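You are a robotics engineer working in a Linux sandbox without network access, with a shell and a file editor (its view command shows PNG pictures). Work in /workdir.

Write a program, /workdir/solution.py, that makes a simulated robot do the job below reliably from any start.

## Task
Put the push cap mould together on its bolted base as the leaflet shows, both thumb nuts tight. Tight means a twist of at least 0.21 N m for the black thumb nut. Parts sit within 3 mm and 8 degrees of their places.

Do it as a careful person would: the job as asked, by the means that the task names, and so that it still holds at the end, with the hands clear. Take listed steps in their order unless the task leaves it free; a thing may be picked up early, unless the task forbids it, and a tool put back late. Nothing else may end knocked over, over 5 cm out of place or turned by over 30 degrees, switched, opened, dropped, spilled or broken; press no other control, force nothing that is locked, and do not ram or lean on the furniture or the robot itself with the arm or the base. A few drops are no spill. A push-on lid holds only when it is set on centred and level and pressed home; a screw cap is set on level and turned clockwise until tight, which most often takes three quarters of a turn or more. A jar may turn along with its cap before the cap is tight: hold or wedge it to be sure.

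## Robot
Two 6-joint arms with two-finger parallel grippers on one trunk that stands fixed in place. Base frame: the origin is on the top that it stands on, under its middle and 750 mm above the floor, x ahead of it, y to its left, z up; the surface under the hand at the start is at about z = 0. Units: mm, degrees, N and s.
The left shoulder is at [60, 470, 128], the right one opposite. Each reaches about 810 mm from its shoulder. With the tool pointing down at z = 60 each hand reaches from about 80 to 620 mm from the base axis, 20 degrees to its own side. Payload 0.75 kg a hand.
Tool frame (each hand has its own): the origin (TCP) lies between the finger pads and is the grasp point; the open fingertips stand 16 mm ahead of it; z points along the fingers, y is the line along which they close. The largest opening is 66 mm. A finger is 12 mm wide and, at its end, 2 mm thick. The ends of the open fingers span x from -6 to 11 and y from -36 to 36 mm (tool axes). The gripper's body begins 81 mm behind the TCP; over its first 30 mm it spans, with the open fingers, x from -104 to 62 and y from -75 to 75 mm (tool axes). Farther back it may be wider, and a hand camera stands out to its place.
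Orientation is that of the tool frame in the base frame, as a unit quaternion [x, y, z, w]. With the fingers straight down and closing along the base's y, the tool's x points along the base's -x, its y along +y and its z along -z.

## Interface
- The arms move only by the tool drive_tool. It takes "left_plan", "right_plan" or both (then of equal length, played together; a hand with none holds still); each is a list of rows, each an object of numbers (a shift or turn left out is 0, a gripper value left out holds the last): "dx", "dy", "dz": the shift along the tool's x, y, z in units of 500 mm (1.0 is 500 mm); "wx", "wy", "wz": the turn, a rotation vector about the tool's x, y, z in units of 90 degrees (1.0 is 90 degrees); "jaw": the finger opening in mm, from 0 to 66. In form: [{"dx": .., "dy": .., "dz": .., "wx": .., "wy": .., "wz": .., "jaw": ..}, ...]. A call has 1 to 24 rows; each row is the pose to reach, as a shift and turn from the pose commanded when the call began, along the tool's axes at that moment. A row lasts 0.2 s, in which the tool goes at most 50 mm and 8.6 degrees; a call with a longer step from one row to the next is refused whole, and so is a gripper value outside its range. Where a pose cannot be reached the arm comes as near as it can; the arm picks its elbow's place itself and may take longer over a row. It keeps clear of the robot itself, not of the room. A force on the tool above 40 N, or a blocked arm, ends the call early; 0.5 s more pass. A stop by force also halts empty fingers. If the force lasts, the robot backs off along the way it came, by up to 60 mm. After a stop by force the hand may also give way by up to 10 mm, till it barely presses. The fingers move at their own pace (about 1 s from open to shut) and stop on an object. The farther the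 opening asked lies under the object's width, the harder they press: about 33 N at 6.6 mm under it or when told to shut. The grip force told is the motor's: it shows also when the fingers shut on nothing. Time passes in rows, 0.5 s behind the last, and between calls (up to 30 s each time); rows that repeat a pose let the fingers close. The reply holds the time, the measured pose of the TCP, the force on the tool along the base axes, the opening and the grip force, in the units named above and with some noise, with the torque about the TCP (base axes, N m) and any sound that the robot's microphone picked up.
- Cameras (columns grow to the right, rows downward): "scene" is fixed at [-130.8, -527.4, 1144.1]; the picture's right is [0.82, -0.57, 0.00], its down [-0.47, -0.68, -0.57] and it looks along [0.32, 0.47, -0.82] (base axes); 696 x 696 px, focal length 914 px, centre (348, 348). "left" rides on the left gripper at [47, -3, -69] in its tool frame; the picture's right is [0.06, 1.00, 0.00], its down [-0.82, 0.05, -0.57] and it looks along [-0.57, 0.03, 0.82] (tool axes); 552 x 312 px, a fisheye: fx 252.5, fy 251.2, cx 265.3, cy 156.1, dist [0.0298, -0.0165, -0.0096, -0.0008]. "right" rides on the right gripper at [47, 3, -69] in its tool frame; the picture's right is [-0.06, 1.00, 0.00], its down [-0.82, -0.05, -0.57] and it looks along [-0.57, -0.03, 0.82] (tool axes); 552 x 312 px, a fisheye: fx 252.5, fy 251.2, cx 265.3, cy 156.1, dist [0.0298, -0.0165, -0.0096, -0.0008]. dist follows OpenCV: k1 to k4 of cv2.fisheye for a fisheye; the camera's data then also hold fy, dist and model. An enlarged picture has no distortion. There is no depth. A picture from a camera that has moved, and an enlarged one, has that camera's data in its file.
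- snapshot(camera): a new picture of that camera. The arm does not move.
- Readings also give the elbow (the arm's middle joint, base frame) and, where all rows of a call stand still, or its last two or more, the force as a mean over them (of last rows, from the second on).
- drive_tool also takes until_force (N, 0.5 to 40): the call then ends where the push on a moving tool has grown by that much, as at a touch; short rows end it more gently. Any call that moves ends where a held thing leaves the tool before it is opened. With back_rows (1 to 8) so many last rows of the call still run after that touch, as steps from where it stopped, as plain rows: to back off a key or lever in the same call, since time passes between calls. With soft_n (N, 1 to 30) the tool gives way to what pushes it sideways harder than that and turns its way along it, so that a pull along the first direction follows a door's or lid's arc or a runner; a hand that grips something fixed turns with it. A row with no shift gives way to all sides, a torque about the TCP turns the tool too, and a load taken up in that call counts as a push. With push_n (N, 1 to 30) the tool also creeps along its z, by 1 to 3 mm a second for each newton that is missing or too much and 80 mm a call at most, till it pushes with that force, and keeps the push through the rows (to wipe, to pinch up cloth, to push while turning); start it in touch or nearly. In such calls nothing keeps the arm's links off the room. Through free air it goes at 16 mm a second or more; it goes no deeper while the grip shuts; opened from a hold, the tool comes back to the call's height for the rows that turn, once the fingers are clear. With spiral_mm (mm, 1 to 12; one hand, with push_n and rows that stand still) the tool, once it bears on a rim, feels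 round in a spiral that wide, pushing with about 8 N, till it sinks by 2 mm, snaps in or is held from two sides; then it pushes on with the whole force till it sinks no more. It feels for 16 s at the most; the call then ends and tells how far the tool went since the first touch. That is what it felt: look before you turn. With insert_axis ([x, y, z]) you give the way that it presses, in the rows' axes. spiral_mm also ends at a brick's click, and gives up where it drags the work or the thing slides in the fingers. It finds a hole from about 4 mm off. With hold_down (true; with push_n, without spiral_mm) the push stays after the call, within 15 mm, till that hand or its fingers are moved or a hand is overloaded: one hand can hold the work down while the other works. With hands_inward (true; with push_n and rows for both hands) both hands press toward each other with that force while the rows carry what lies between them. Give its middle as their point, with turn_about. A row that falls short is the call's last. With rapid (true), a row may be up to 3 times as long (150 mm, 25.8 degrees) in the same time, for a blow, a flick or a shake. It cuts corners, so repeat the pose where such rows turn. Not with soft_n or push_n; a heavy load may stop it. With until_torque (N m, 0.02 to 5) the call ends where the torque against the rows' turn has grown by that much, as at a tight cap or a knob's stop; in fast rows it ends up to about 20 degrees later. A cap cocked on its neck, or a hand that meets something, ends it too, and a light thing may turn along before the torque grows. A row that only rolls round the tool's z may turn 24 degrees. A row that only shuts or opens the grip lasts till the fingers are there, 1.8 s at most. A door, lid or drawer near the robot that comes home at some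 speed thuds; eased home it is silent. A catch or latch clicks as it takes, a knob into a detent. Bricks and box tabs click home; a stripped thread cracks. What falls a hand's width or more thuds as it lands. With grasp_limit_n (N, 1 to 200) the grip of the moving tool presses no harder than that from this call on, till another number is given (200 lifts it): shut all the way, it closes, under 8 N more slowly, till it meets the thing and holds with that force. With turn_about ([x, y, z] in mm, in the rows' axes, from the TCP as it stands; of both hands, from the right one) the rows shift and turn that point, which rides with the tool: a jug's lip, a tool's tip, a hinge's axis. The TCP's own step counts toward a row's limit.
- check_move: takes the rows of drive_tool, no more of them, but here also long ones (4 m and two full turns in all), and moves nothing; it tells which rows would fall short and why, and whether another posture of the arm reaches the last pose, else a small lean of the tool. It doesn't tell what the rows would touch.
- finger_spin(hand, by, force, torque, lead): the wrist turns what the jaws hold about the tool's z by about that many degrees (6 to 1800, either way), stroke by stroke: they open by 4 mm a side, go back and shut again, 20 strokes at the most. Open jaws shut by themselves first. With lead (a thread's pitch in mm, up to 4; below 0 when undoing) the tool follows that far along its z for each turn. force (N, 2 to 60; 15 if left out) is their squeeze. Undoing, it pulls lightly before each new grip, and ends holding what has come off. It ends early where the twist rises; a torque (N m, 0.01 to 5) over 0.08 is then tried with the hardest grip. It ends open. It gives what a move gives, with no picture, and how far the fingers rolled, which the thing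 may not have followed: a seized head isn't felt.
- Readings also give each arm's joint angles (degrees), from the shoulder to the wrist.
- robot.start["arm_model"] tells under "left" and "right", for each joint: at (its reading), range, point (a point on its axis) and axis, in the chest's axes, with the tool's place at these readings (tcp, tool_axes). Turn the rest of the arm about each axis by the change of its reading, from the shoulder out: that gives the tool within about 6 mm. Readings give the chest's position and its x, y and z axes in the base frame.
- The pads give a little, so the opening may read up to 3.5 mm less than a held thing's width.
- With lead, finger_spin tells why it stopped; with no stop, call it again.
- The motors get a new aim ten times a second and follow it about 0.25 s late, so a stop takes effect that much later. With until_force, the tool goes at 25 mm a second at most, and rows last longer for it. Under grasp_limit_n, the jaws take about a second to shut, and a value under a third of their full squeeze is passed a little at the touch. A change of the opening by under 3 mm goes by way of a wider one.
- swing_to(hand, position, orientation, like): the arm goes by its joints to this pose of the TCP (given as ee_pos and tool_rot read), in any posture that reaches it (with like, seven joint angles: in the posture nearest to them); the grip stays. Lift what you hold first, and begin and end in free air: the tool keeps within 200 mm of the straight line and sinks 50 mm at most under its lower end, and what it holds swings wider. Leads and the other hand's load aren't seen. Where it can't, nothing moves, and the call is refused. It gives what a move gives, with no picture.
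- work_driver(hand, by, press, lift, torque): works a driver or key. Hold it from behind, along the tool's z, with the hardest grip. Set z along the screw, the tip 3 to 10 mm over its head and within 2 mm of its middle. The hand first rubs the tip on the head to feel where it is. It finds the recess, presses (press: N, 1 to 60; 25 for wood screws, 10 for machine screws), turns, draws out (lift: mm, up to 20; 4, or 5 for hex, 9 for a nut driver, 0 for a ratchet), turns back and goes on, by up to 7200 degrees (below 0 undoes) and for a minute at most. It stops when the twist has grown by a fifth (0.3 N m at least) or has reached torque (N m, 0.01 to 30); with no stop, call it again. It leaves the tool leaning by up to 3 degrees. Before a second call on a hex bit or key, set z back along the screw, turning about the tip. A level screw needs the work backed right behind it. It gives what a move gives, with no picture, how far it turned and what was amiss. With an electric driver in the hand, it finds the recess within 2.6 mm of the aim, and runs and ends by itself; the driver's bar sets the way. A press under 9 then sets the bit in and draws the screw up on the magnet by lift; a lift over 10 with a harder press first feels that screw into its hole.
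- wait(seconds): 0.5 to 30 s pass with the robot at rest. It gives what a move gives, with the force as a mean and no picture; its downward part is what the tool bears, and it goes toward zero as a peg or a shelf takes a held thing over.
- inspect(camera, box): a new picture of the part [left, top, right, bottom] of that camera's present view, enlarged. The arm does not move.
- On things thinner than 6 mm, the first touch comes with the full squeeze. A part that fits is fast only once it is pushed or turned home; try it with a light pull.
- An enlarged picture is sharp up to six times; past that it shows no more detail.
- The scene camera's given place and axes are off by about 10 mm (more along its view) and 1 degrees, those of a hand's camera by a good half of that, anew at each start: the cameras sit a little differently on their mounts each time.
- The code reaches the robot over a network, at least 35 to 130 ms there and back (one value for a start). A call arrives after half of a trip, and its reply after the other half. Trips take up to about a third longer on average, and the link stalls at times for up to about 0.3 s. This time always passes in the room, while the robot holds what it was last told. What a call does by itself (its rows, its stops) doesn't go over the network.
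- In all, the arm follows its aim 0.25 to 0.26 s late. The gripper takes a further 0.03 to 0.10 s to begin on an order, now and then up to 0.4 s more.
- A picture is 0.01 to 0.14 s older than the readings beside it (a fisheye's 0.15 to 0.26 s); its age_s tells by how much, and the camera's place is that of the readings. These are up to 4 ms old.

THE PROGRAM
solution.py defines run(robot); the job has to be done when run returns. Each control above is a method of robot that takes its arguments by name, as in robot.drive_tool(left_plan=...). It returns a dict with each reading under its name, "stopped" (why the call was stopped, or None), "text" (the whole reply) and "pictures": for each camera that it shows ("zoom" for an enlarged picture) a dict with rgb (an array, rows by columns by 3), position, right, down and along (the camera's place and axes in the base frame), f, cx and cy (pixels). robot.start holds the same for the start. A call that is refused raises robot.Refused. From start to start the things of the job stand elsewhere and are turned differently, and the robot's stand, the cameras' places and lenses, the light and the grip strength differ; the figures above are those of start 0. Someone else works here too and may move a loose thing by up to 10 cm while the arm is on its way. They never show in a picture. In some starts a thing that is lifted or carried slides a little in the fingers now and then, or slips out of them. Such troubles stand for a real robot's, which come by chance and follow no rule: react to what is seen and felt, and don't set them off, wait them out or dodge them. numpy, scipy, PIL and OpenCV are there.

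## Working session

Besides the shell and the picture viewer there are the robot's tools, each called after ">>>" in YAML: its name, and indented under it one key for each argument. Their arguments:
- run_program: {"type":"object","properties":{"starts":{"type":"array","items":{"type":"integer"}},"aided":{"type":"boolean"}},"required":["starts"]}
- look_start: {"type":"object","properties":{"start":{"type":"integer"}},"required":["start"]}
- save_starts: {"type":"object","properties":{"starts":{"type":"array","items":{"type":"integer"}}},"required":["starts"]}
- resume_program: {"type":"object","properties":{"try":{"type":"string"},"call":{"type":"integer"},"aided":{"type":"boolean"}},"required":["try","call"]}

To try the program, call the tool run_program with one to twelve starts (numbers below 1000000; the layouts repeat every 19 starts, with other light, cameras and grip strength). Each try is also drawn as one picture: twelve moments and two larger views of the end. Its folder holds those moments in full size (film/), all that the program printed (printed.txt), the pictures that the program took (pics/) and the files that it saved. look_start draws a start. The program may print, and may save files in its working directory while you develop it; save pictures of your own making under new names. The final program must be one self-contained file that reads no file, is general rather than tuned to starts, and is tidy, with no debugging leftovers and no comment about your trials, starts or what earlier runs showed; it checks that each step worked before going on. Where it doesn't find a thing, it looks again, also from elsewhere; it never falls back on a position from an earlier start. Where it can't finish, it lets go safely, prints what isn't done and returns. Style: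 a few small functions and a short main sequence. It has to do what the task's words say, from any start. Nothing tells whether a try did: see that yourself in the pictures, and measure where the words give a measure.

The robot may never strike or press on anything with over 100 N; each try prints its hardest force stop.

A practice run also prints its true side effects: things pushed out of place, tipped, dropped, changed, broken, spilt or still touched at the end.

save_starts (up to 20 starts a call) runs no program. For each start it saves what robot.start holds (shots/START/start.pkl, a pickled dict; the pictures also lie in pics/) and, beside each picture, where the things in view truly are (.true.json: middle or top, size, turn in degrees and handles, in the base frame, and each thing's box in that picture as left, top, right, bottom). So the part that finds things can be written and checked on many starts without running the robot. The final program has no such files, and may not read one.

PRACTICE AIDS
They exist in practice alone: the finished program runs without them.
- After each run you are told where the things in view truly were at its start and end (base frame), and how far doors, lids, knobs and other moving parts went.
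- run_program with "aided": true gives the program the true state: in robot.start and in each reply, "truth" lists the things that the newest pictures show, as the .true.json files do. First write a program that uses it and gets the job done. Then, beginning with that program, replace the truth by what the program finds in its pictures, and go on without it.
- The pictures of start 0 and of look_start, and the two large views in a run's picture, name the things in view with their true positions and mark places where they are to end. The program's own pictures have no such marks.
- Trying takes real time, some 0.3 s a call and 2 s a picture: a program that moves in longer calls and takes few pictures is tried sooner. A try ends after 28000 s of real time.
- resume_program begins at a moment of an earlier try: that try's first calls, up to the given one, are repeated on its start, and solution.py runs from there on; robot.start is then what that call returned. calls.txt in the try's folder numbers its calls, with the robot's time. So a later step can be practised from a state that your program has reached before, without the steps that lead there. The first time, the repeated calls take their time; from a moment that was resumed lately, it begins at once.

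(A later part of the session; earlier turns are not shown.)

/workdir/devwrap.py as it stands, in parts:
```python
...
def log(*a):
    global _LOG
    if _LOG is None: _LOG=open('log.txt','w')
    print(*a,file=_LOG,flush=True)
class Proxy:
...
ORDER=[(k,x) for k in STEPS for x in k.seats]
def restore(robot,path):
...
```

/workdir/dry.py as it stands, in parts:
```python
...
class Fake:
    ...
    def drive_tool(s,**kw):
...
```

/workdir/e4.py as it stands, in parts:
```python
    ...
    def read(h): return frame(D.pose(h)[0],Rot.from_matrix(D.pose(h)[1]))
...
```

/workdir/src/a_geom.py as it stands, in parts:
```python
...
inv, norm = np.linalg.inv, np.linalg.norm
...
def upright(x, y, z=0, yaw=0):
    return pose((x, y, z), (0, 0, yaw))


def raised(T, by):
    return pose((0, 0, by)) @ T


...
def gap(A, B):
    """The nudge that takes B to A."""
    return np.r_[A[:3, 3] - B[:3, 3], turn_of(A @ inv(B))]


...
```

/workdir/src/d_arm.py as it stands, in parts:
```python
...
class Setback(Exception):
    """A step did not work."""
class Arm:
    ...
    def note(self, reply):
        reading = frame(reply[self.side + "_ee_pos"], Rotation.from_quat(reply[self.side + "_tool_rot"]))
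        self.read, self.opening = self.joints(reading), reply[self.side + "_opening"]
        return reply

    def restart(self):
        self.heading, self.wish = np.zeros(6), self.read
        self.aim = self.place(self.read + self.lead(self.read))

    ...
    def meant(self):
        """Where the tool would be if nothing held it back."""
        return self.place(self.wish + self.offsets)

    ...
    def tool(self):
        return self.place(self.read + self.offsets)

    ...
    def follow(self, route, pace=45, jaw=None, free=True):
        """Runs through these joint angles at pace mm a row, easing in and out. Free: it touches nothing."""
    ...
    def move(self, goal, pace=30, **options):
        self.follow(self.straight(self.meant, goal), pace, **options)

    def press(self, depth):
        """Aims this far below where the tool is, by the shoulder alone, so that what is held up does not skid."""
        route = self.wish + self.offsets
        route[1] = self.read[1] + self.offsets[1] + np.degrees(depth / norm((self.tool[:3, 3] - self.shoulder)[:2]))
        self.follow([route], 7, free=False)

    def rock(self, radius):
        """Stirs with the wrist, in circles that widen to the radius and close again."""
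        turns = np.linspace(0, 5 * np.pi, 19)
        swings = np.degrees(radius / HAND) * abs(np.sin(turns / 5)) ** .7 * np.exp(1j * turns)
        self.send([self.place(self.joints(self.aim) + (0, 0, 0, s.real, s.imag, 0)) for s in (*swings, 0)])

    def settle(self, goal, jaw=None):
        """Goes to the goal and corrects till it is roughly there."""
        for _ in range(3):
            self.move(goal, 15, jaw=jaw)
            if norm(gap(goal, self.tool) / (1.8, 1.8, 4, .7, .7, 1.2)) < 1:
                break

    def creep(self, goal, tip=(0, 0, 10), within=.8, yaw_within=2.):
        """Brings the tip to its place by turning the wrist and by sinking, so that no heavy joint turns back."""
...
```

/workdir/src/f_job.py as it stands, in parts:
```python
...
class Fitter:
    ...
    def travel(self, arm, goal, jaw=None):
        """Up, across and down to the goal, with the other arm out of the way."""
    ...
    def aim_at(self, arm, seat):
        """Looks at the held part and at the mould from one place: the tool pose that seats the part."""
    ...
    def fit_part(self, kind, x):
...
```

```bash
cd /workdir && cat src/f_job.py
```

```text
# ---------------------------------------------------------------- the work

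CLEAR = 138.    # what travels at this height passes over the posts


@dataclass(eq=False)
class Stance:
    """How an arm stands to a part: grip is the tool's pose as seen from the part."""
    cost: float
    arm: Arm
    grip: np.ndarray


def cheapest(stances):
    return min(stances, key=lambda stance: stance.cost)


def corners_of(shape, T):
    return apply(T, np.vstack(shape.hulls()))


class Fitter:
    def __init__(self, robot):
        self.robot, self.bench = robot, Bench()
        self.arms = [Arm(robot, side) for side in ("left", "right")]
        self.busy = None

    # ---- getting about

    def body(self, arm):
        """Points on the hand and on what it holds."""
        points = hand_points(round(arm.opening))
        if arm.held:
            points = np.vstack([points, apply(arm.held.T, arm.held.kind.shape.outline((0, 0, 0), 5)[0])])
        return points

    def aloft(self, arm, T):
        return arm.drawn_in(raised(T, max(0, CLEAR - apply(T, self.body(arm))[:, 2].min())))

    def travel(self, arm, goal, jaw=None):
        """Up, across and down to the goal, with the other arm out of the way."""
        if self.busy not in (None, arm):
            self.park(self.busy)
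        self.busy = arm
        start, end, body = self.aloft(arm, arm.tool), self.aloft(arm, goal), self.body(arm)
        crowding = self.bench.skyline() if self.bench.base is not None else lambda points: 0
        routes = [[arm.joints(T) for T in (start, arm.drawn_in(start, radius), arm.drawn_in(end, radius), end)]
                  for radius in (600, 450, 380, 310, 240)]
        across = min(routes, key=lambda route: round(max(crowding(apply(arm.place(joints), body))
                                                         for joints in np.linspace(*route[1:3], 20)), 1))
        arm.follow(arm.straight(arm.tool, start) + across + arm.straight(end, goal), jaw=jaw)

    def outpost(self, arm, radius, bearing, height=270):
        return upright(*arm.shoulder[:2], height, -arm.sign * bearing) @ upright(radius, 0) @ pointing()

    def park(self, arm):
        self.travel(arm, self.outpost(arm, 250, 5))
        self.busy = None

    def look(self, arm, points, margin=.05):
        return arm.look(points, margin).without(fingers(arm.opening), arm.tool)

    # ---- calibration and survey

    def find_camera(self, arm):
        """Measures from the open fingers where the camera sits on the hand."""
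        shape = fingers(arm.opening)
        for bearing in (5, 35, 60):
            self.travel(arm, self.outpost(arm, 250, bearing))
            view = arm.look(apply(arm.tool, box(-25, 8, -45, 45, -5, 16)), 0).moved(arm.mount)
            guesses = [view.slide(shape, pose(arm.mount[:3, 2] * depth), 18) for depth in range(-21, 22, 3)]
            fits = [view.fit(shape, pose(apply(T, (3, 0, 10)) - (3, 0, 10)), (5, 5, 5, .4, .4, .4), (), (20, 10, 5))
                    for T in guesses]
            T, share, _ = max(fits, key=lambda fit: fit[1])
            if share > .4:
                arm.mount = inv(T) @ arm.mount
                return
        raise Setback(f"the {arm.side} camera does not show the fingers")

    def sweep(self, arm):
        """Pictures of this arm's side of the table."""
        views = []
        for radius, bearing in ((250, 5), (420, 0), (420, 30), (420, 58), (420, 85), (250, 115), (250, 58)):
            self.travel(arm, self.outpost(arm, radius, bearing))
            views.append(self.look(arm, apply(arm.tool, [(47, -180, 270), (47, 180, 270), (-200, 0, 270)]), 0))
        return views

    def find_base(self, views):
        found = []
        for view in views:
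            for _, T in view.search([BASE]):
                T = view.fit(BASE.shape, T, (10, 10, 10, 3, 3, 3), reaches=(20, 10, 5, 3))[0]
                found.append(Thing(BASE, T, view.proof(BASE.shape, T)))
        best = max(found, key=lambda thing: thing.score, default=None)
        if not best or best.score < .5:
            raise Setback("the base was not found")
        return upright(*best.T[:2, 3], 0, yaw_of(best.T))

    def sight_base(self, arm, base):
        """Sees the base from four sides: the joint readings, and the base as seen from the tool."""
        bearing, sightings = arm.joints(base @ pointing())[0], []
        for x, y, height, roll in ((-120, 0, 175, -80), (0, -110, 215, 0), (0, 110, 215, 0), (0, 0, 175, 80)):
            tool = upright(*base[:2, 3], 0, bearing) @ upright(x, y, height, roll) @ pointing()
            self.travel(arm, arm.drawn_in(tool, 490))
            view = self.look(arm, corners_of(BASE.shape, base), .12)
            guesses = [view.slide(BASE.shape, base @ upright(0, 0, 0, yaw), 70) for yaw in (-6, -2, 2, 6)]
            T, share, _ = max((view.fit(BASE.shape, T, (10, 10, 10, 3, 3, 3), reaches=(20, 12, 8, 5, 3, 3))
                               for T in guesses), key=lambda fit: fit[1])
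            if share > .55:
                sightings.append((arm, arm.read, inv(arm.tool) @ T))
        if len(sightings) < 3:
            raise Setback(f"the {arm.side} camera does not show the base")
        return sightings

    def calibrate(self, base):
        """Finds the joint offsets, and the place of the base, with which all sightings agree."""
        sightings = [s for arm in self.arms[::-1] for s in self.sight_base(arm, base)]

        def misfit(x):
            self.arms[0].offsets, self.arms[1].offsets = x[:6], x[6:12]
            self.bench.base = base @ upright(x[12], x[13], 0, x[14])
            gaps = [gap(arm.place(read + arm.offsets) @ seen, self.bench.base) for arm, read, seen in sightings]
            return np.r_[x[:12] / 2.5, np.ravel(np.divide(gaps, (.7, .7, .7, .3, .3, .15)))]
        self.residual = misfit(least_squares(misfit, np.zeros(15), loss="soft_l1", f_scale=2).x)
        for arm in self.arms:
            arm.usual_offsets = arm.offsets

    def survey(self):
        views = []
        self.park(self.arms[1])
        for arm in self.arms:
            self.find_camera(arm)
            views += self.sweep(arm)
        self.calibrate(self.find_base(views))
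        views = [view.moved(view.arm.place(view.read + view.arm.offsets) @ view.arm.mount) for view in views]
        self.take_stock(views)
        for view in views:
            self.bench.chart(view)

    def take_stock(self, views):
        pass

    # ---- planning

    def stance(self, arm, kind, T, grip, rise, crowding):
        """The best side from which to hold a part at T by this grip, with room to lift it by rise."""
        stances = []
        for yaw in range(0, 360, 15 if kind.round else 180):
            turned_grip = upright(0, 0, 0, yaw) @ grip
            tool = T @ turned_grip
            cost = arm.strain(tool)
            if cost < np.inf:
                cost += arm.strain(raised(tool, rise)) + crowding(apply(tool, hand_points(min(66, kind.width + 14))))
                axis = apply(inv(self.bench.base) @ T, line((0, 0, 20), (0, 0, 20 + kind.height), 3)[:, :3])
                eye = apply(inv(self.bench.base) @ raised(tool, 20), arm.mount[:3, 3])
                cost += 3 * BASE.shape.hides(axis, eye, 6).mean() * (kind is PIN or T[2, 3] < 10)
            stances.append(Stance(cost, arm, turned_grip))
        return cheapest(stances)

    def plan(self, thing, seat):
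        """How to take a thing and how and where to put it: in its seat, or first on a free spot nearer by."""
        kind, crowding, options = thing.kind, self.bench.skyline(thing), []
        shifts = (0,) if kind.round else (0, 9)
        for arm, lean, shift in itertools.product(self.arms, (0, -12, -20, -28, -36, 12, 20, 28, 36), shifts):
            grip = grasp(kind, lean, -3 if kind is NUT and lean == 0 else shift)
            take = self.stance(arm, kind, thing.T, grip, 35, crowding)
            put = self.stance(arm, kind, seat, grip, CLEAR - kind.level, crowding)
            take.cost += (lean / 25) ** 2 + shift / 20
            put.cost += (lean / 30) ** 2 + 100 * (kind is NUT and lean != 0)
            options.append((take, put))
        take, put = min(options, key=lambda pair: pair[0].cost + pair[1].cost)
        first, last = (cheapest(stances) for stances in zip(*options))
        if take.cost + put.cost <= first.cost + last.cost + (10 if kind is PIN else 1.5) < np.inf:
            return take, put, seat
        return first, *self.relay(kind, first, last, seat, crowding)

    def relay(self, kind, take, put, seat, crowding):
        """A stance and a bare spot at which to set a part down, so that it can be taken anew for its seat."""
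        bare = self.bench.bare.astype("u1")
        for shape, T in self.bench.standing():
            cv2.fillConvexPoly(bare, cv2.convexHull(cells(corners_of(shape, T))[:, ::-1].copy()), 0)
        room = CELL * cv2.distanceTransform(bare, cv2.DIST_L2, 5)[::8, ::8]
        spots = self.bench.ground[::8, ::8][room > (45 if kind.round else 55)]
        reach = np.max([abs(norm(spots[:, :2] - s.arm.shoulder[:2], axis=1) - 380) for s in (take, put)], 0)
        footprint, options = kind.shape.outline((0, 0, 0), 5)[0] * (1.15, 1.3, 1), []
        for x, y, _ in spots[np.argsort(reach)[:30]]:
            spot = upright(x, y, 0, take.arm.joints(upright(x, y) @ pointing())[0])
            down, up = (self.stance(s.arm, kind, spot, s.grip, 70, crowding) for s in (take, put))
            options.append((down.cost + up.cost + crowding(apply(spot, footprint)), down, spot))
        cost, down, spot = min(options, key=lambda option: option[0], default=(np.inf, None, None))
        if take.cost + put.cost + cost > 15:
            raise Setback(f"no way was found to reach the {kind.name}")
        return down, spot

    # ---- handling

    def inspect_thing(self, arm, thing):
        """Measures a loose thing from close by."""
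        shape, others = thing.kind.shape, self.bench.standing(thing)
        view = self.look(arm, corners_of(shape, thing.T), .15)
        guess = view.slide(shape, thing.T, 10, others)
        T = view.fit(shape, upright(*guess[:3, 3], yaw_of(guess)), (3, 3, 1, .3, .3, 3), others, (16, 8, 4))[0]
        if view.proof(shape, T, others) < .4:
            raise Setback(f"the {thing.kind.name} is not where it was")
        thing.T = T

    def pick(self, thing, stance):
        arm, kind = stance.arm, thing.kind
        above = kind.height - kind.grip + 6
        self.travel(arm, arm.drawn_in(thing.T @ stance.grip @ pose((0, 0, -above - (35 if kind.round else 55)))),
                    min(66., kind.width + 30.))
        self.inspect_thing(arm, thing)
        tool = thing.T @ stance.grip
        arm.settle(raised(tool, above), min(66., kind.width + 14.))
        arm.creep(tool, within=1.3)
        arm.jaws(0)
        arm.held = Thing(kind, inv(arm.tool) @ thing.T)
        if not -5 < arm.opening - kind.width < 1.5:
            raise Setback(f"the fingers missed the {kind.name}")
        arm.move(raised(tool, 30), 12)

    def measure_hold(self, arm, view):
        """Measures how the held part lies between the fingers."""
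        held, view, others = arm.held, view.moved(arm.mount), [(self.bench.mould, inv(arm.tool) @ self.bench.base)]
        pads = pose((3, 0, 10))
        shape = Shape().joined(held.kind.shape, *-apply(inv(held.T), pads[:3, 3]) * (1 - held.kind.round, 0, 1))
        shift = pose(apply(inv(held.T), pads[:3, 3]) * (1 - held.kind.round, 0, 1))
        guess = held.T @ shift
        guess[1, 3] = 0
        if held.kind.round:
            guess = nudged(guess, np.r_[0, 0, 0, swing(guess[:3, 2], guess[:3, 2] * (1, 0, 1))])
        else:
            guess = nudged(guess, np.r_[0, 0, 0, swing(guess[:3, 1], guess[:3, 1] * (0, 1, 0))])
        T, share, _ = view.fit(shape, guess, (1.5, .7, 1, .5, 1.5, .5), others, (20, 10, 5, 4))
        if share < .35:
            raise Setback(f"the {held.kind.name} does not lie in the fingers as it should")
        held.T = T @ inv(shift)

    def vantage(self, arm, tool):
        """A place beside the mould from which the camera sees it past a held plate."""
        crowding, body = self.bench.skyline(), self.body(arm)
        places = [self.aloft(arm, tool @ pose((35, side, 0))) for side in (-125, 125)]
        return min(places, key=lambda T: arm.strain(raised(T, -5)) + crowding(apply(T, body)))

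    def locate_mould(self, view):
        """Where the mould stands as this view has it, and how surely."""
        guesses = [self.bench.base @ pose((x, y, 0)) for x in (-2.5, 0, 2.5) for y in (-2.5, 0, 2.5)]
        fits = [view.fit(self.bench.mould, T, (2, 2, 2, .5, .5, .5), reaches=(14, 7, 4, 3)) for T in guesses]
        base, share, _ = max(fits, key=lambda fit: fit[1] - norm(gap(fit[0], self.bench.base)[:3]) / 200)
        if share < .35:
            raise Setback("the mould does not look as it should")
        return view.fit(self.bench.mould, base, (2, 2, 2, .5, .5, .5), reaches=(3,))[::2]

    def aim_at(self, arm, seat):
        """Looks at the held part and at the mould from one place: the tool pose that seats the part."""
        view = self.look(arm, apply(arm.tool, [(20, -50, 25), (20, 50, 25), (-45, 0, 0), (45, 0, 100)]))
        self.measure_hold(arm, view)
        if not arm.held.kind.round:
            view = self.look(arm, corners_of(BASE.shape, self.bench.base))
        seen, information = self.locate_mould(view.without(arm.held.kind.shape, arm.tool @ arm.held.T, 5))
        arm.correct(seen, self.bench.base, information)
        return seat @ inv(arm.held.T)

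    def release(self, arm, rise):
        kind, arm.held = arm.held.kind, None
        arm.press(1)
        arm.jaws(min(66, kind.width + 10))
        arm.move(raised(arm.meant, rise), 15)
        arm.offsets = arm.usual_offsets

    def lower(self, arm, goal, entry):
        """Lowers the held part to an entry at this height above the goal and works it in; False if it is held up."""
        def offset():
            return gap(arm.tool @ arm.held.T, goal @ arm.held.T)[:3]
        start = offset()[2]
        for height in np.linspace(start, entry + 2, max(0, int((start - entry + 27) / 16)))[1:]:
            arm.move(upright(*offset()[:2], height) @ goal, 7, free=False)
            if offset()[2] > height + 8:
                break
        for radius in (0, 0, 1.5, 3):
            arm.press(np.clip(offset()[2] - entry, 0, 4) + 5)
            if radius:
                arm.rock(radius)
            if offset()[2] < max(entry - 3, 1.5):
                return True
        return offset()[2] < 3

    def insert(self, arm, seat):
        kind = arm.held.kind
        tool, first = seat @ inv(arm.held.T), kind.entries[0]
        self.travel(arm, raised(tool, first + 16) if kind.round else self.vantage(arm, tool))
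        goal = self.aim_at(arm, seat)
        if not kind.round:
            arm.move(self.aloft(arm, goal))
        arm.settle(raised(goal, first + 10))
        arm.creep(raised(goal, first + 2.5), arm.held.T[:3, 3], yaw_within=2 if kind.round else .35)
        if kind is NUT:
            return self.screw(arm, goal)
        if not all(self.lower(arm, goal, entry) for entry in (*kind.entries, 0)):
            raise Setback(f"the {kind.name} does not go in")
        self.release(arm, 45)

    def screw(self, arm, goal):
        pass

    def fit_part(self, kind, x):
        seat = self.bench.base @ upright(x, 0, kind.level)
        while True:
            thing = min((t for t in self.bench.things if t.kind is kind), key=lambda t: -t.T[1, 3] * seat[1, 0] * x)
            take, put, place = self.plan(thing, seat)
            self.pick(thing, take)
            self.bench.things.remove(thing)
            arm, there = take.arm, place @ put.grip @ inv(take.grip)
            if place is seat:
                self.insert(arm, there)
                self.bench.mould = self.bench.mould.joined(kind.shape, x, 0, kind.level)
                return
            goal = there @ inv(arm.held.T)
            self.travel(arm, raised(goal, 20))
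            arm.settle(raised(goal, 10))
            arm.creep(raised(goal, 1), within=3)
            arm.press(5)
            self.release(arm, 30)
            self.bench.things.append(Thing(kind, there))
```

```bash
cd /workdir && cat build.sh devwrap.py x1.py lg.sh ov.py jl.py
```

```text
#!/bin/sh
# build.sh [experiment.py]: with an argument, a development build; without, the final program
cd /workdir
if [ -n "$1" ]; then cat src/*.py devwrap.py "$1" > solution.py; else cat src/*.py > solution.py; fi
python3 -c "import solution; print('ok', len(open('solution.py').readlines()))"

# ================= dev only
import pickle, time as _time, traceback, os
np.set_printoptions(precision=2, suppress=True, linewidth=220)
_LOG=None; _T0=_time.time()
def log(*a):
    global _LOG
    if _LOG is None: _LOG=open('log.txt','w')
    print(*a,file=_LOG,flush=True)
class Proxy:
    def __init__(s,robot):
        s._r=robot; s.start=robot.start; s.Refused=robot.Refused; s.n=0; s.calls=[]; s.truth=_things(robot.start.get('truth')); s.truth0=s.truth; s.last=robot.start; Proxy.it=s
    def __getattr__(s,name):
        if name.startswith('_'): raise AttributeError(name)
        def call(**kw):
            s.n+=1
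            r=getattr(s._r,name)(**kw)
            e={k:v for k,v in r.items() if k!='pictures'}
            if name=='inspect':
                s.truth=_things(r.get('truth')); p=r['pictures']['zoom']
                e['pic']=dict(p,rgb=cv2.imencode('.jpg',p['rgb'],[cv2.IMWRITE_JPEG_QUALITY,97,cv2.IMWRITE_JPEG_SAMPLING_FACTOR,cv2.IMWRITE_JPEG_SAMPLING_FACTOR_444])[1])
            else:
                s.last=r
                extra=[l for l in r['text'].split('\n') if not l.startswith(('left_','right_','chest','time_s','left joints allow','right joints allow'))]
                extra=[l for l in extra if 'joints allow' not in l and l.strip()]
                if extra: log('  #%d %s TEXT'%(s.n,name),' '.join(extra)[:500])
            s.calls.append((name,kw,e)); return r
        return call
    def __reduce__(s): return (int,(0,))
def _things(T): return T['things'] if isinstance(T,dict) else (T or [])
def wrap(cls,name,after=None,before=None):
    f=getattr(cls,name,None)
    if f is None: return
    def g(*a,**k):
        if before: before(*a,**k)
        r=f(*a,**k)
        if after: after(r,*a,**k)
        return r
    setattr(cls,name,g)
def _follow(r,arm,route,pace=45,**k):
    L=Proxy.it.last; log('  #%d t%.0f %s p%d'%(Proxy.it.n,L['time_s'],arm.side[0],pace),arm.tool[:3,3].round(1),'err',gap(arm.tool,arm.place(route[-1])).round(1),'F',L[arm.side+'_contact_force'],'o',arm.opening)
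wrap(Arm,'follow',_follow)
wrap(Arm,'jaws',lambda r,arm,o,**k:log('  #%d jaws'%Proxy.it.n,o,'->',arm.opening,Proxy.it.last[arm.side+'_grip_force'],arm.tool[:3,3].round(1)))
def _look(v,arm,*a,**k):
    v.n=Proxy.it.n; near=[t for t in Proxy.it.truth if norm(np.array(t['centre'])-arm.tool[:3,3])<(45 if arm.held else 100)]
    log('  #%d look f%.0f'%(v.n,v.f),*['| %s %s y%s t%s'%(t['name'][:12],t['centre'],t['yaw'],t['tilt']) for t in near if not arm.held or t['name']==arm.held.kind.name][:3])
wrap(Arm,'look',_look)
_FITS=[]; _QUIET=[0]
def _fit(r,v,shape,guess,spread,others=(),*a,**k):
    if _QUIET[0]: return
    log('    fit %.2f'%r[1],r[0][:3,3].round(1),'d',gap(r[0],guess)); _FITS.append((v.n,v.edges(shape,r[0],others)[1:],r[1]))
wrap(View,'fit',_fit)
def quiet(cls,name):
    f=getattr(cls,name,None)
    def g(*a,**k):
        _QUIET[0]+=1
        try: return f(*a,**k)
        finally: _QUIET[0]-=1
    if f: setattr(cls,name,g)
wrap(Fitter,'locate_mould',lambda r,f,v,*a:(log('    mould %.2f'%v.proof(f.bench.mould,r[0]),gap(r[0],f.bench.base)),_FITS.append((v.n,v.edges(f.bench.mould,r[0])[1:],0))))
wrap(Arm,'correct',lambda r,a,*x:log('    doff',a.offsets-a.usual_offsets))
for _n in('locate_mould','find_camera','find_base','sight_base','take_stock'): quiet(Fitter,_n)
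quiet(Bench,'identify')
wrap(Fitter,'sight_base',lambda r,*a:log('sightings',len(r)))
wrap(Fitter,'calibrate',lambda r,f,*a:log('CAL',*[(a.offsets,a.mount[:3,3]) for a in f.arms],f.bench.base[:2,3],yaw_of(f.bench.base),'rms',np.sqrt((getattr(f,'residual',np.zeros(18))[12:].reshape(-1,6)**2).mean(0))*(.7,.7,.7,.3,.3,.15)))
wrap(Arm,'creep',lambda r,a,goal,tip=(0,0,10),*x,**k:log('  crept',apply(a.tool,tip)-apply(goal,tip),gap(a.tool,goal)[3:]))
wrap(Fitter,'lower',lambda r,f,a,goal,h:log('  lower',round(h,1),r,apply(a.tool,a.held.T[:3,3])-apply(goal,a.held.T[:3,3])-(0,0,h),gap(a.tool,goal)[3:]))
def _st(s): return '%s c%.1f lean%.0f'%(s.arm.side,s.cost,np.degrees(np.arcsin(s.grip[2,0])))
wrap(Fitter,'plan',lambda r,f,t,seat,*a:log('PLAN',t.kind.name,t.T[:3,3].round(),_st(r[0]),_st(r[1]),r[2][:3,3].round()))
def _check(f,kind,x,*a):
    log('PART',kind.name,x,'call',Proxy.it.n,'real %.0f cpu %.0f'%(_time.time()-_T0,_time.process_time()),*[a.slack for a in f.arms]); os.makedirs('ck',exist_ok=True)
    b=f.bench; pickle.dump(dict(arms=[dict({k:v for k,v in vars(a).items() if k not in('robot','friction','lens','held')},lens=dict(a.lens,rgb=np.zeros((312,552,0)))) for a in f.arms],busy=f.busy and f.busy.side,base=b.base,things=[(t.kind.name,t.T,t.score) for t in b.things],maps=np.packbits([b.bare,b.covered,b.bright]),next=(kind.name,x)),open('ck/%d.pkl'%Proxy.it.n,'wb'))
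wrap(Fitter,'fit_part',before=_check)
KINDS={k.name:k for k in (*STEPS,RACK)}
ORDER=[(k,x) for k in STEPS for x in k.seats]
def restore(robot,path):
    d=pickle.load(open(path,'rb')); f=Fitter.__new__(Fitter); f.robot=robot; f.bench=b=Bench(); f.arms=[]
    for e in d['arms']:
        a=Arm.__new__(Arm); a.__dict__.update(e); a.robot=robot; a.held=None; f.arms.append(a)
    f.busy={a.side:a for a in f.arms}.get(d['busy']); b.base=d['base']; b.things=[Thing(KINDS[n],T,s) for n,T,s in d['things']]
    b.bare,b.covered,b.bright=np.unpackbits(d['maps']).reshape(3,*CELLS).astype(bool)
    i=[(k.name,x) for k,x in ORDER].index(d['next'])
    for k,x in ORDER[:i]: b.mould=b.mould.joined(k.shape,x,0,k.level)
    return f,i
def truth_stock(f,views):
    T=list(Proxy.it.truth0)
    for name,kw,e in Proxy.it.calls:
        for t in _things(e.get('truth')):
            if not any(norm(np.subtract(t['centre'],u['centre']))<5 for u in T): T.append(t)
    f.bench.things=[Thing(KINDS[t['name']],upright(*t['centre'][:2],t['foot_top_z'][0],0 if KINDS[t['name']].round else t['yaw'])) for t in T if t['name'] in KINDS]
    p=min((t.T for t in f.bench.things if t.kind is PIN),key=lambda T:T[1,3]); f.bench.things.append(Thing(RACK,upright(*p[:2,3],0,90)))
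    log('stock',len(f.bench.things))
def guarded(main):
    def run(robot):
        P=Proxy(robot)
        try: main(P)
        except Exception as e: log(traceback.format_exc()); print('ERR',repr(e)[:200])
        finally:
            pickle.dump(dict(calls=P.calls,fits=_FITS,start=dict(robot.start,pictures={k:dict(p,rgb=np.zeros((*p['rgb'].shape[:2],0))) for k,p in robot.start.get('pictures',{}).items()})),open('log.pkl','wb'))
            log('END real %.0f cpu %.0f'%(_time.time()-_T0,_time.process_time()))
    return run
Fitter.take_stock=truth_stock
def refind(f,robot):
    for a in f.arms:
        if a.held or a.opening<40: a.held=None; a.jaws(66)
        a.offsets=a.usual_offsets
    if f.busy: f.park(f.busy)
    T=_things(robot.snapshot(camera='scene').get('truth')); log('TRUTH',[(t['name'],t['centre'],t['tilt']) for t in T if t['tilt']>3])
    f.bench.things=[t for t in f.bench.things if t.kind is RACK]+[Thing(KINDS[t['name']],upright(*t['centre'][:2],t['foot_top_z'][0],0 if KINDS[t['name']].round else t['yaw'])) for t in T if t['name'] in KINDS and t['foot_top_z'][0]<6 and t['tilt']<8]
@guarded
def run(robot):
    f=Fitter(robot); f.survey()
    for k,x in ORDER[:15]:
        for attempt in range(3):
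            try: f.fit_part(k,x); break
            except Setback as e:
                log('SETBACK',e); print(e)
                if attempt==2 or f.busy.held and 'stopped' not in str(e): raise
                refind(f,robot)
    _check(f,*ORDER[15])
#!/bin/sh
# lg.sh RUN : short log
grep -E "CAL|PLAN|END|Setback|SETBACK|mould|crept|lower|fit 0.[0-3]|TEXT" runs/$1/log.txt | sed 's/  */ /g;s/array//g' | cut -c1-${2:-200}
# ov.py RUN cols size call... : pictures of these calls with the fits drawn in
import sys,os
from ana import *
d=pickle.load(open(f'runs/{sys.argv[1]}/log.pkl','rb')); ims=[]; size=int(sys.argv[3]); k=size/552
if os.path.exists('v/a.jpg'): os.remove('v/a.jpg')
for a in sys.argv[4:]:
    if '_' in a: d=pickle.load(open(f'runs/{a}/log.pkl','rb')); continue
    n=int(a); im=cv2.resize(cv2.imdecode(d['calls'][n-1][2]['pic']['rgb'],1),(size,size),interpolation=cv2.INTER_CUBIC if k>1 else cv2.INTER_AREA)
    for (m,(uv,nn),q),c in zip([f for f in d['fits'] if f[0]==n][-4:],((0,255,255),(255,0,255),(255,255,0),(255,128,0))):
        for u in uv: cv2.circle(im,tuple(int(x) for x in (u+.5)*k),0 if k<1.3 else 1,c,-1)
    cv2.putText(im,a,(5,18),0,.6,(255,255,0),1); ims.append(im)
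show(tile(ims,int(sys.argv[2])))
import sys
from tools import *
def joints_log(run):
    d=pickle.load(open(f'runs/{run}/log.pkl','rb'))
    class R: start=d['start']
    A={h:Arm(R,h) for h in('left','right')}; out=[]
    for n,(name,kw,e) in enumerate(d['calls'],1):
        for h,a in A.items():
            if h+'_plan' in kw:
                cs=[a.joints(a.aim@pose([r[k]*500 for k in('dx','dy','dz')],[r[k]*90 for k in('wx','wy','wz')])) for r in kw[h+'_plan']]
                c0,q0=a.joints(a.aim),a.read; a.aim=a.place(cs[-1]); a.note(e); out.append((n,h,c0,q0,np.array(cs),a.read,e))
            if kw.get('camera')==h: out.append((n,h,None,a.read,None,a.joints(camera_pose(e['pic'])@inv(a.mount)),e))
    return out
if __name__=='__main__':
  for n,h,c0,q0,cs,q,e in joints_log(sys.argv[1]):
    if int(sys.argv[2])<=n<=int(sys.argv[3]):
        if c0 is None: print(n,'pic',q-q0,e['pic']['age_s'])
        else: print(n,h[0],len(cs),'dc',(cs[-1]-c0).clip(-9,9),'dq',(q-q0).clip(-9,9),'lag',cs[-1]-q)
```

```bash
cd /workdir && ls runs | tail -12; for s in 26 1; do echo "== $s"; tail -42 runs/018_start$s/log.txt | grep -v "File\|raise\|^    [a-z]*[.(]" | sed 's/  */ /g' | cut -c1-190; done
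```

```text
015_start2
015_start7
016_start2
016_start7
017_start11
017_start2
017_start4
017_start7
018_start1
018_start26
018_start3
018_start6
== 26
PLAN ejector pin [ 480. -150. 4.] right c1.3 lean-28 right c0.9 lean-28 [308. 78. 22.]
 #103 t170 r p45 [ 457.3 -165.8 128.8] err [ 5.3 0.4 3.8 0.1 -0. -0.5] F [-0.1, 1.4, 2.8] o 37.8
 #104 look f835 | ejector pin [480.0, -150.0, 39.0] y-90.0 t0
 fit 0.66 [ 484.8 -151.3 4.6] d [ 0.25 0.78 -1.13 -0.18 -0.21 0.01]
 #105 t172 r p15 [ 481.7 -152.7 96.2] err [-0.7 -0.4 -1.9 -0.1 0.3 -0. ] F [-7.6, -6.4, -0.2] o 21.9
 #106 t173 r p8 [ 482.1 -152.1 71.9] err [-0.1 0.4 -0.6 0.2 -0.3 0.2] F [-0.1, -0.3, 3.7] o 21.9
 #107 t175 r p8 [ 482.5 -152.1 70.4] err [ 0.2 0.2 0.9 0.2 -0.2 0.1] F [1.5, 0.1, 3.8] o 21.9
 crept [0.18 0.29 0.92] [ 0.28 -0.35 0.22]
 #108 jaws 0 -> 7.0 32.6 [ 482.4 -152.4 69.3]
 #109 t178 r p12 [ 481.1 -153.6 93.9] err [-1.2 -1.3 -5.5 -0.6 0.3 -0.1] F [-0.9, 0.4, -7.2] o 7.0
 #110 t181 r p45 [306.6 76.3 115.7] err [ 0.2 0.9 7. 0.7 -0.3 -0.2] F [1.5, 0.9, 2.8] o 7.0
 #111 look f453 | ejector pin [303.0, 79.0, 86.0] y-59.0 t1
 fit 0.76 [ 1.8 0. 11.4] d [-0.79 0.02 1.17 0.01 -0.83 -0.01]
 mould 0.67 [ 2.35 -0.31 -0.07 -0.17 -0.49 -0.78]
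 doff [ 0.06 -0.13 0.13 0.59 0.06 -0.75]
 #112 t183 r p15 [305.4 73.7 102.2] err [-0.5 -0.8 -1.2 0. 0.3 0.4] F [0.8, 1.2, 3.0] o 7.0
 #113 t184 r p8 [306.2 74.2 98. ] err [ 0.4 0.2 0.2 -0.2 0. -0.2] F [0.3, 0.7, 3.3] o 7.0
 #114 t186 r p8 [306.8 74.5 96.2] err [ 0.6 0.2 0.3 0. -0.1 -0.1] F [0.8, 1.4, 2.8] o 7.0
 crept [0.76 0.13 0.35] [0.07 0.1 0.04]
 #115 t188 r p7 [306.1 73.8 92.1] err [-0.5 -0.2 3.7 0.7 -0.1 -0.1] F [-1.9, -2.2, 3.5] o 7.0
 #116 t189 r p7 [306.3 73.6 92.2] err [-0.3 -0.7 1.6 0.4 0. -0.1] F [0.5, 3.5, -2.8] o 7.0
 #117 t190 r p7 [306.3 73.4 92.3] err [-0.3 -0.8 2.1 0.5 -0.1 -0.1] F [1.8, 4.6, -1.0] o 7.0
 #119 t196 r p7 [306.1 73.1 92.8] err [-0.6 -1.2 2.2 0.1 -0. -0.1] F [0.7, -0.7, -3.0] o 7.0
 lower 6 False [-1.78 -2.12 -0.37] [-0.36 0.72 -0.27]
SETBACK the ejector pin does not go in
Traceback (most recent call last):
<run_path>.Setback: the ejector pin does not go in

END real 156 cpu 9
== 1
 #110 t188 r p15 [ 479.9 -156.2 97. ] err [ 1.5 0.2 0.1 0.2 -0.3 -0.3] F [-2.3, -0.7, -0.5] o 21.9
 #111 t189 r p15 [ 479.3 -156.9 96.9] err [ 0.9 -0.4 -0.1 -0.2 -0.2 0.1] F [0.5, 1.6, -2.8] o 21.9
 #112 t191 r p8 [ 478.4 -156.3 73.8] err [-0.3 0.3 2.5 0.4 0. 0.2] F [1.0, 0.4, 3.7] o 21.9
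 #113 t192 r p8 [ 478.3 -156.2 70.5] err [-0.1 0.2 0.6 0. 0.1 0.2] F [0.5, 1.6, 4.5] o 21.9
 #114 t194 r p8 [ 479. -155.9 68.3] err [ 0.6 0.6 -0. 0.1 0. 0. ] F [0.9, 0.1, 3.5] o 21.9
 crept [ 0.55 0.66 -0.02] [0.24 0.11 0.5 ]
 #115 jaws 0 -> 6.7 32.9 [ 479.2 -156.7 67.4]
 #116 t197 r p12 [ 476.2 -158.9 92.1] err [-2.2 -2.5 -6.2 -0.3 0.5 -0.7] F [0.9, 0.4, -6.5] o 6.7
 #117 t200 r p45 [300. 76. 114.7] err [-4.6 4.7 6.7 0.7 -0.4 1.2] F [1.1, 1.6, 4.3] o 6.7
 #118 look f476 | ejector pin [301.0, 82.0, 79.0] y-55.0 t5
 fit 0.52 [ 2.9 -0.3 12.3] d [-0.22 -0.33 2.42 -0.6 -0.81 0.32]
 mould 0.60 [ 0.05 0.96 0.3 0.02 -0.24 -0.45]
 doff [-0.1 -0.08 0.14 0.31 0.06 -0.57]
 #119 t202 r p15 [304.2 70.5 104.4] err [ 1.1 -0.3 0.3 0. 0.1 -0.1] F [-0.4, -0.2, 3.3] o 6.7
 #120 t204 r p8 [304.2 70.5 99.9] err [ 0.6 -0.1 1. -0. -0.1 -0.2] F [0.8, 1.3, 4.1] o 6.7
 #121 t205 r p8 [304.6 71. 97.7] err [ 0.9 0.3 1.1 0.2 -0.3 0. ] F [0.8, 1.0, 5.7] o 6.7
 #122 t207 r p8 [305. 71.4 97.6] err [ 1.2 0.6 1.1 0.5 0. -0. ] F [-0.2, -0.5, 3.8] o 6.7
 #123 t208 r p8 [305. 71.4 97.6] err [ 0.9 0.7 1.1 0.2 -0.3 -0. ] F [3.1, 9.2, 7.7] o 6.7
 crept [1.66 1.36 1.09] [ 0.65 0.2 -0.08]
 #124 t210 r p7 [304.9 71.2 97.5] err [ 0.1 0.3 8.4 0.7 -0.4 -0. ] F [-4.1, -8.6, 9.0] o 6.7
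 #125 t211 r p7 [304.9 71.3 97.5] err [ 0.1 0.3 8.3 0.6 -0.3 0.1] F [-4.5, -10.5, 7.7] o 6.7
 #126 t212 r p7 [305. 71.5 97.5] err [ 0.2 0.6 9. 0.6 -0.3 0.1] F [-0.2, 0.1, 10.4] o 6.7
 #128 t218 r p7 [305. 72.1 97.7] err [ 0.3 1.4 11.9 0.7 -0.4 0. ] F [-1.3, -1.4, 12.4] o 6.7
 lower 6 False [1.14 1.2 2.23] [0.2 0.2 0.05]
SETBACK the ejector pin does not go in
Traceback (most recent call last):
<run_path>.Setback: the ejector pin does not go in

END real 177 cpu 10
```

```bash
cd /workdir && for s in 3 6; do echo "== $s"; tail -42 runs/018_start$s/log.txt | grep -v "File\|raise\|^    [a-z]*[.(]" | sed 's/  */ /g' | cut -c1-190; done
```

```text
== 3
 fit 0.71 [ 337.2 -239.7 1.1] d [ 0.83 1.71 -3.31 -0.22 0.02 -0.02]
 #274 t443 r p15 [ 336.1 -239.3 45.4] err [-1.6 -0.1 -1. -0.1 0.2 -0.2] F [-4.5, -5.3, 1.0] o 36.1
 #275 t444 r p8 [ 339.2 -237.2 32.4] err [ 2.1 1.9 1. 0.1 -0. -0.1] F [1.9, 0.5, 3.9] o 36.1
 #276 t446 r p8 [ 338.1 -238. 28.1] err [-0. 0.5 -0.3 -0. 0. 0. ] F [1.0, 0.2, 4.4] o 36.1
 crept [ 0.43 1.08 -0.29] [-0.33 0.19 -0.38]
 #277 jaws 0 -> 21.0 33.3 [ 337.9 -237.9 27.7]
 #278 t449 r p12 [ 336.3 -240.8 56.9] err [-1.4 -1.6 -1.5 -0.3 0.1 -0.1] F [-1.8, 0.9, -7.3] o 21.0
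 #279 t452 r p45 [305.7 30.6 137.5] err [-1. 0.3 3.9 0.6 -0.2 0.4] F [0.3, 1.1, 2.8] o 21.0
 #280 look f460 | copper core [303.0, 24.0, 120.0] y-96.0 t1
 fit 0.61 [ 3.2 -0.1 10.9] d [-0.56 -0.09 1.09 0.19 -0.57 -0.04]
 mould 0.66 [ 0.94 -0.88 1.36 -0.24 -0.34 -0.12]
 doff [-0.08 0.12 0.06 0.35 -0.16 -0.2 ]
 #281 t454 r p15 [308. 29.3 128.9] err [ 0.9 -0.2 0.3 0.2 0.1 0.1] F [-3.9, -6.5, -1.0] o 21.0
 #282 t456 r p8 [308.2 29.1 122.2] err [ 0.7 -0.3 -1.2 -0.5 -0.1 -0.1] F [0.2, -0.8, 2.4] o 21.0
 #283 t457 r p8 [307.4 29.6 119.4] err [-0.2 0.1 -1.7 -0.2 0.2 -0. ] F [-4.2, -6.2, -0.3] o 21.0
 crept [-0.01 -0.12 -1.71] [-0.41 0.54 0.01]
 #284 t458 r p7 [306.8 28.7 113.6] err [-0.5 -0.8 0. 0.1 -0.1 -0. ] F [-4.0, -7.2, -1.6] o 21.0
 lower 22 True [-0.66 -1.19 -4.95] [-0.8 0.68 0. ]
 #285 t460 r p7 [307.3 28.3 108. ] err [ 0.8 0. 1.4 0.2 -0.2 0.2] F [8.0, 14.7, 0.3] o 21.0
 #286 t461 r p7 [306.2 29. 102.7] err [-0.1 0.9 3.1 0.7 -0.6 0.1] F [0.7, 0.2, 3.3] o 21.0
 #287 t462 r p7 [306.3 28.7 102.6] err [-0.1 0.7 2.1 0.6 -0.4 0.1] F [-0.6, -2.7, -4.1] o 21.0
 #288 t464 r p7 [306.2 28.7 102.9] err [-0.1 0.7 2.4 0.5 -0.4 0.1] F [-3.2, -7.4, -2.8] o 21.0
 #290 t470 r p7 [306.3 29.1 102.3] err [-0.1 1.1 1.9 0.8 -0.3 0.2] F [0.7, 1.1, 0.6] o 20.8
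 lower 8 False [-0.82 -1.25 -2.05] [0.02 0.13 0.1 ]
SETBACK the copper core does not go in
Traceback (most recent call last):
<run_path>.Setback: the copper core does not go in

END real 435 cpu 16
== 6
 #193 look f979 | grey spacer [155.0, 13.0, 22.0] y20.0 t0
 fit 0.69 [151.8 13.9 -0.3] d [ 0.94 0.13 -0.02 0.14 -0.18 0.01]
 #194 t324 r p15 [152.3 17.9 66.8] err [-0.1 1.3 0.1 0.2 0.1 0. ] F [-0.1, 1.7, 3.9] o 38.7
 #195 t326 r p8 [153.2 15.8 45.6] err [ 0.8 -1.2 0.9 -0.1 -0.1 0.1] F [0.6, 2.0, 3.9] o 38.7
 #196 t327 r p8 [153.1 16.1 41.4] err [ 0.5 -0.4 -0.3 -0.2 -0.2 -0. ] F [0.0, 1.2, 4.0] o 38.7
 crept [ 0.72 -0.64 -0.31] [-0.18 -0.06 0.1 ]
 #197 jaws 0 -> 24.7 32.8 [152.8 16.3 41. ]
 #198 t330 r p12 [152. 15.5 66.3] err [-0.4 -1.2 -5.4 -0.5 0.3 0.1] F [0.1, 0.3, -6.5] o 24.7
 #199 t332 r p45 [304.4 -14.6 182.2] err [ 2.6 -1.6 2.9 0.3 -0.2 -0.5] F [-8.7, -14.5, -6.3] o 24.7
 #200 look f477 | grey spacer [308.0, -15.0, 163.0] y18.0 t0
 fit 0.77 [ 2. -0. 10.] d [-0.66 -0.02 0.02 -0.05 -0.1 -0. ]
 mould 0.69 [ 1.53 -0.54 -0.17 -0.1 -0.34 -0.1 ]
 doff [-0.04 0.01 -0.02 0.29 0.05 -0.09]
 #201 t334 r p15 [301.2 -12.9 175.6] err [0.2 0.6 2.3 0.2 0.1 0.1] F [0.5, 1.8, 2.2] o 24.7
 #202 t335 r p8 [300.7 -13.2 167. ] err [-0.4 0.1 -1.8 -0.5 -0. 0.1] F [6.9, 13.2, 1.8] o 24.7
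 crept [-0.35 -0.05 1.16] [-0.4 0.07 0.19]
 #203 t337 r p7 [300.6 -13.6 156.8] err [-0.4 -0.9 -1.5 0.2 -0.1 0. ] F [-2.0, -6.8, -1.4] o 24.7
 lower 106 True [-0.68 -0.98 -6.44] [-1.09 0.41 0.22]
 #204 t338 r p7 [299.2 -14.8 145.6] err [-1.1 -0.4 -1.7 0.1 -0.1 -0.1] F [7.4, 16.4, 1.1] o 24.7
 #205 t340 r p7 [299.8 -14.7 144.4] err [-0.5 -0.3 -1. 0.6 -0.1 -0.2] F [3.6, 5.2, 2.9] o 24.7
 #206 t341 r p7 [299.8 -15.2 144.6] err [-0.5 -0.8 -1.8 0.3 -0.1 -0.4] F [2.0, 3.9, -1.6] o 24.7
 #207 t343 r p7 [299.9 -15.1 144.6] err [-0.5 -0.7 -1.6 0.3 -0.1 -0.4] F [4.5, 9.0, 1.5] o 24.7
 #209 t348 r p7 [299.2 -15.5 145.5] err [-1.2 -1.1 -0.9 0.2 0. -0.4] F [-5.2, -9.7, -5.9] o 24.7
 lower 88 False [-1.34 -2.17 -0.37] [ 0.07 -0. -0.39]
SETBACK the grey spacer does not go in
Traceback (most recent call last):
<run_path>.Setback: the grey spacer does not go in

END real 320 cpu 13
```

```bash
cd /workdir && python3 - <<'E'
import re
p='src/d_arm.py'; s=open(p).read()
old=s[s.index("        route = self.wish + self.offsets\n        route[1] = self.read[1]"):s.index("        self.follow([route], 7, free=False)")]
new="""        route, at = self.wish + self.offsets, self.tool[:3, 3]
        route[1] += np.degrees((self.meant[2, 3] - at[2] + depth) / norm((at - self.shoulder)[:2]))
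"""
s=s.replace(old,new); open(p,'w').write(s)
E
ls runs/018_start26/ck runs/018_start6/ck runs/018_start3/ck; cat x2.py | head -30; cat tools.py | head -40; cat ana.py | head -40
```

```text
runs/018_start26/ck:
102.pkl
53.pkl
75.pkl

runs/018_start3/ck:
122.pkl
148.pkl
168.pkl
188.pkl
213.pkl
240.pkl
270.pkl
53.pkl
75.pkl
98.pkl

runs/018_start6/ck:
119.pkl
146.pkl
168.pkl
190.pkl
53.pkl
79.pkl
99.pkl
@guarded
def run(robot):
    f=Fitter(robot); a=f.arms[1]; f.park(f.arms[0]); rng=np.random.default_rng(0)
    f.travel(a,upright(305,-10,170,62)@pointing())
    A=a.aim
    a.send([raised(A,z) for z in(15,30,20,10,3,0,0,0)])
    def step(d,**k): a.send([a.aim@pose(d)]*3,**k)
    for k in range(14): step((.4,0,0),soft_n=30)
    for k in range(12): step((.4,0,0),until_force=40)
    for k in range(12): step((.4,0,0),rapid=True)
    a.send([a.aim@pose((150,0,0))]*3)
    for k in range(12): step((.4,0,0))
from ana import *
import glob,time,json
for f in sorted(glob.glob('/workdir/src/*.py')): exec(compile(open(f).read(),f,'exec'))
def draw(v,items,k=1,im=None):
    if im is None: im=cv2.resize(v.image,None,fx=k,fy=k,interpolation=cv2.INTER_CUBIC).clip(0,255).astype('u1')
    for S,T,*o in items:
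        P,uv,n=v.edges(S,T,*o)
        if not len(uv): continue
        off,st=v.steps(uv,n,3); w=(st*np.exp(-.5*off**2)).sum(1)
        for u,x in zip(uv,w): cv2.circle(im,tuple(int(a) for a in (u+.5)*k),0 if k<1.5 else 1,(0,255,255) if x>.3 else (255,0,255),-1)
    return im
def readpose(r,h): return frame(r[h+'_ee_pos'],Rot.from_quat(r[h+'_tool_rot']))
def things(T): return T['things'] if isinstance(T,dict) else (T or [])
import pickle, numpy as np, cv2
from scipy.spatial.transform import Rotation as Rot
np.set_printoptions(precision=2, suppress=True, linewidth=200)
def load(f):
    d=pickle.load(open(f,'rb'))
    for e in d['log']: e['pic']=dict(e['pic'],rgb=cv2.imdecode(e['pic']['rgb'],1))
    return d
def proj(c,P):
    d=np.asarray(P,float)-c['position']; z=d@c['along']
    return np.stack([c['cx']+c['f']*(d@c['right'])/z,c['cy']+c['f']*(d@c['down'])/z],-1)-.5
def rect(c,o,ex,ey,w,h,s,grid=10):
    u,v=np.meshgrid((np.arange(int(w*s))+.5)/s-w/2,(np.arange(int(h*s))+.5)/s-h/2)
    P=np.array(o)+u[...,None]*ex+v[...,None]*ey
    m=proj(c,P).astype('f4'); im=cv2.remap(c['rgb'],m,None,cv2.INTER_CUBIC)
    if grid:
        for a in np.arange(-300,300,grid):
            for b in np.arange(-300,300,grid):
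                cv2.circle(im,(int((a+w/2)*s),int((b+h/2)*s)),2 if a==0 or b==0 else 1,(255,0,255),-1)
    return im
def tile(ims,cols):
    h=max(i.shape[0] for i in ims); w=max(i.shape[1] for i in ims)
    out=np.zeros((h*((len(ims)+cols-1)//cols),w*cols,3),'u1')
    for k,i in enumerate(ims): out[k//cols*h:k//cols*h+i.shape[0],k%cols*w:k%cols*w+i.shape[1]]=i
    return out
def show(im,f='v/a.jpg'): cv2.imwrite(f,im[...,::-1],[cv2.IMWRITE_JPEG_QUALITY,92])
```

```bash
cd /workdir && cat > x2.py <<'E'
def trial_insert(f,arm,seat):
    kind=arm.held.kind; tool,first=seat@inv(arm.held.T),kind.entries[0]
    f.travel(arm,raised(tool,first+16))
    for strat in ('rock3','rock5','spiral'):
      for d in ((2.5,0),(0,2.5),(-2.5,0),(0,-2.5)):
        if d[0]: goal=f.aim_at(arm,seat)
        off=lambda: gap(arm.tool@arm.held.T,goal@arm.held.T)[:3]
        g=upright(*d)@goal
        arm.settle(raised(g,first+10)); arm.creep(raised(g,first+2.5),arm.held.T[:3,3])
        arm.press(8); o0=off(); t0=Proxy.it.last['time_s']
        if strat=='spiral':
            r=arm.note(f.robot.drive_tool(**{arm.side+'_plan':[{}]*2},push_n=8,spiral_mm=5,insert_axis=(-arm.aim[2,:3]).tolist())); arm.restart()
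        else:
            arm.press(7); arm.rock(int(strat[-1]))
        log('TRIAL',strat,d,o0,off(),gap(arm.tool,goal)[3:],'t',Proxy.it.last['time_s']-t0)
        arm.move(raised(arm.tool,12),8); arm.move(raised(goal,first+18),15)
    raise Setback('done')
Fitter.insert=trial_insert
@guarded
def run(robot):
    f,i=restore(robot,'/workdir/runs/018_start26/ck/102.pkl')
    f.fit_part(*ORDER[i])
E
./build.sh x2.py
```

```text
ok 1101
```

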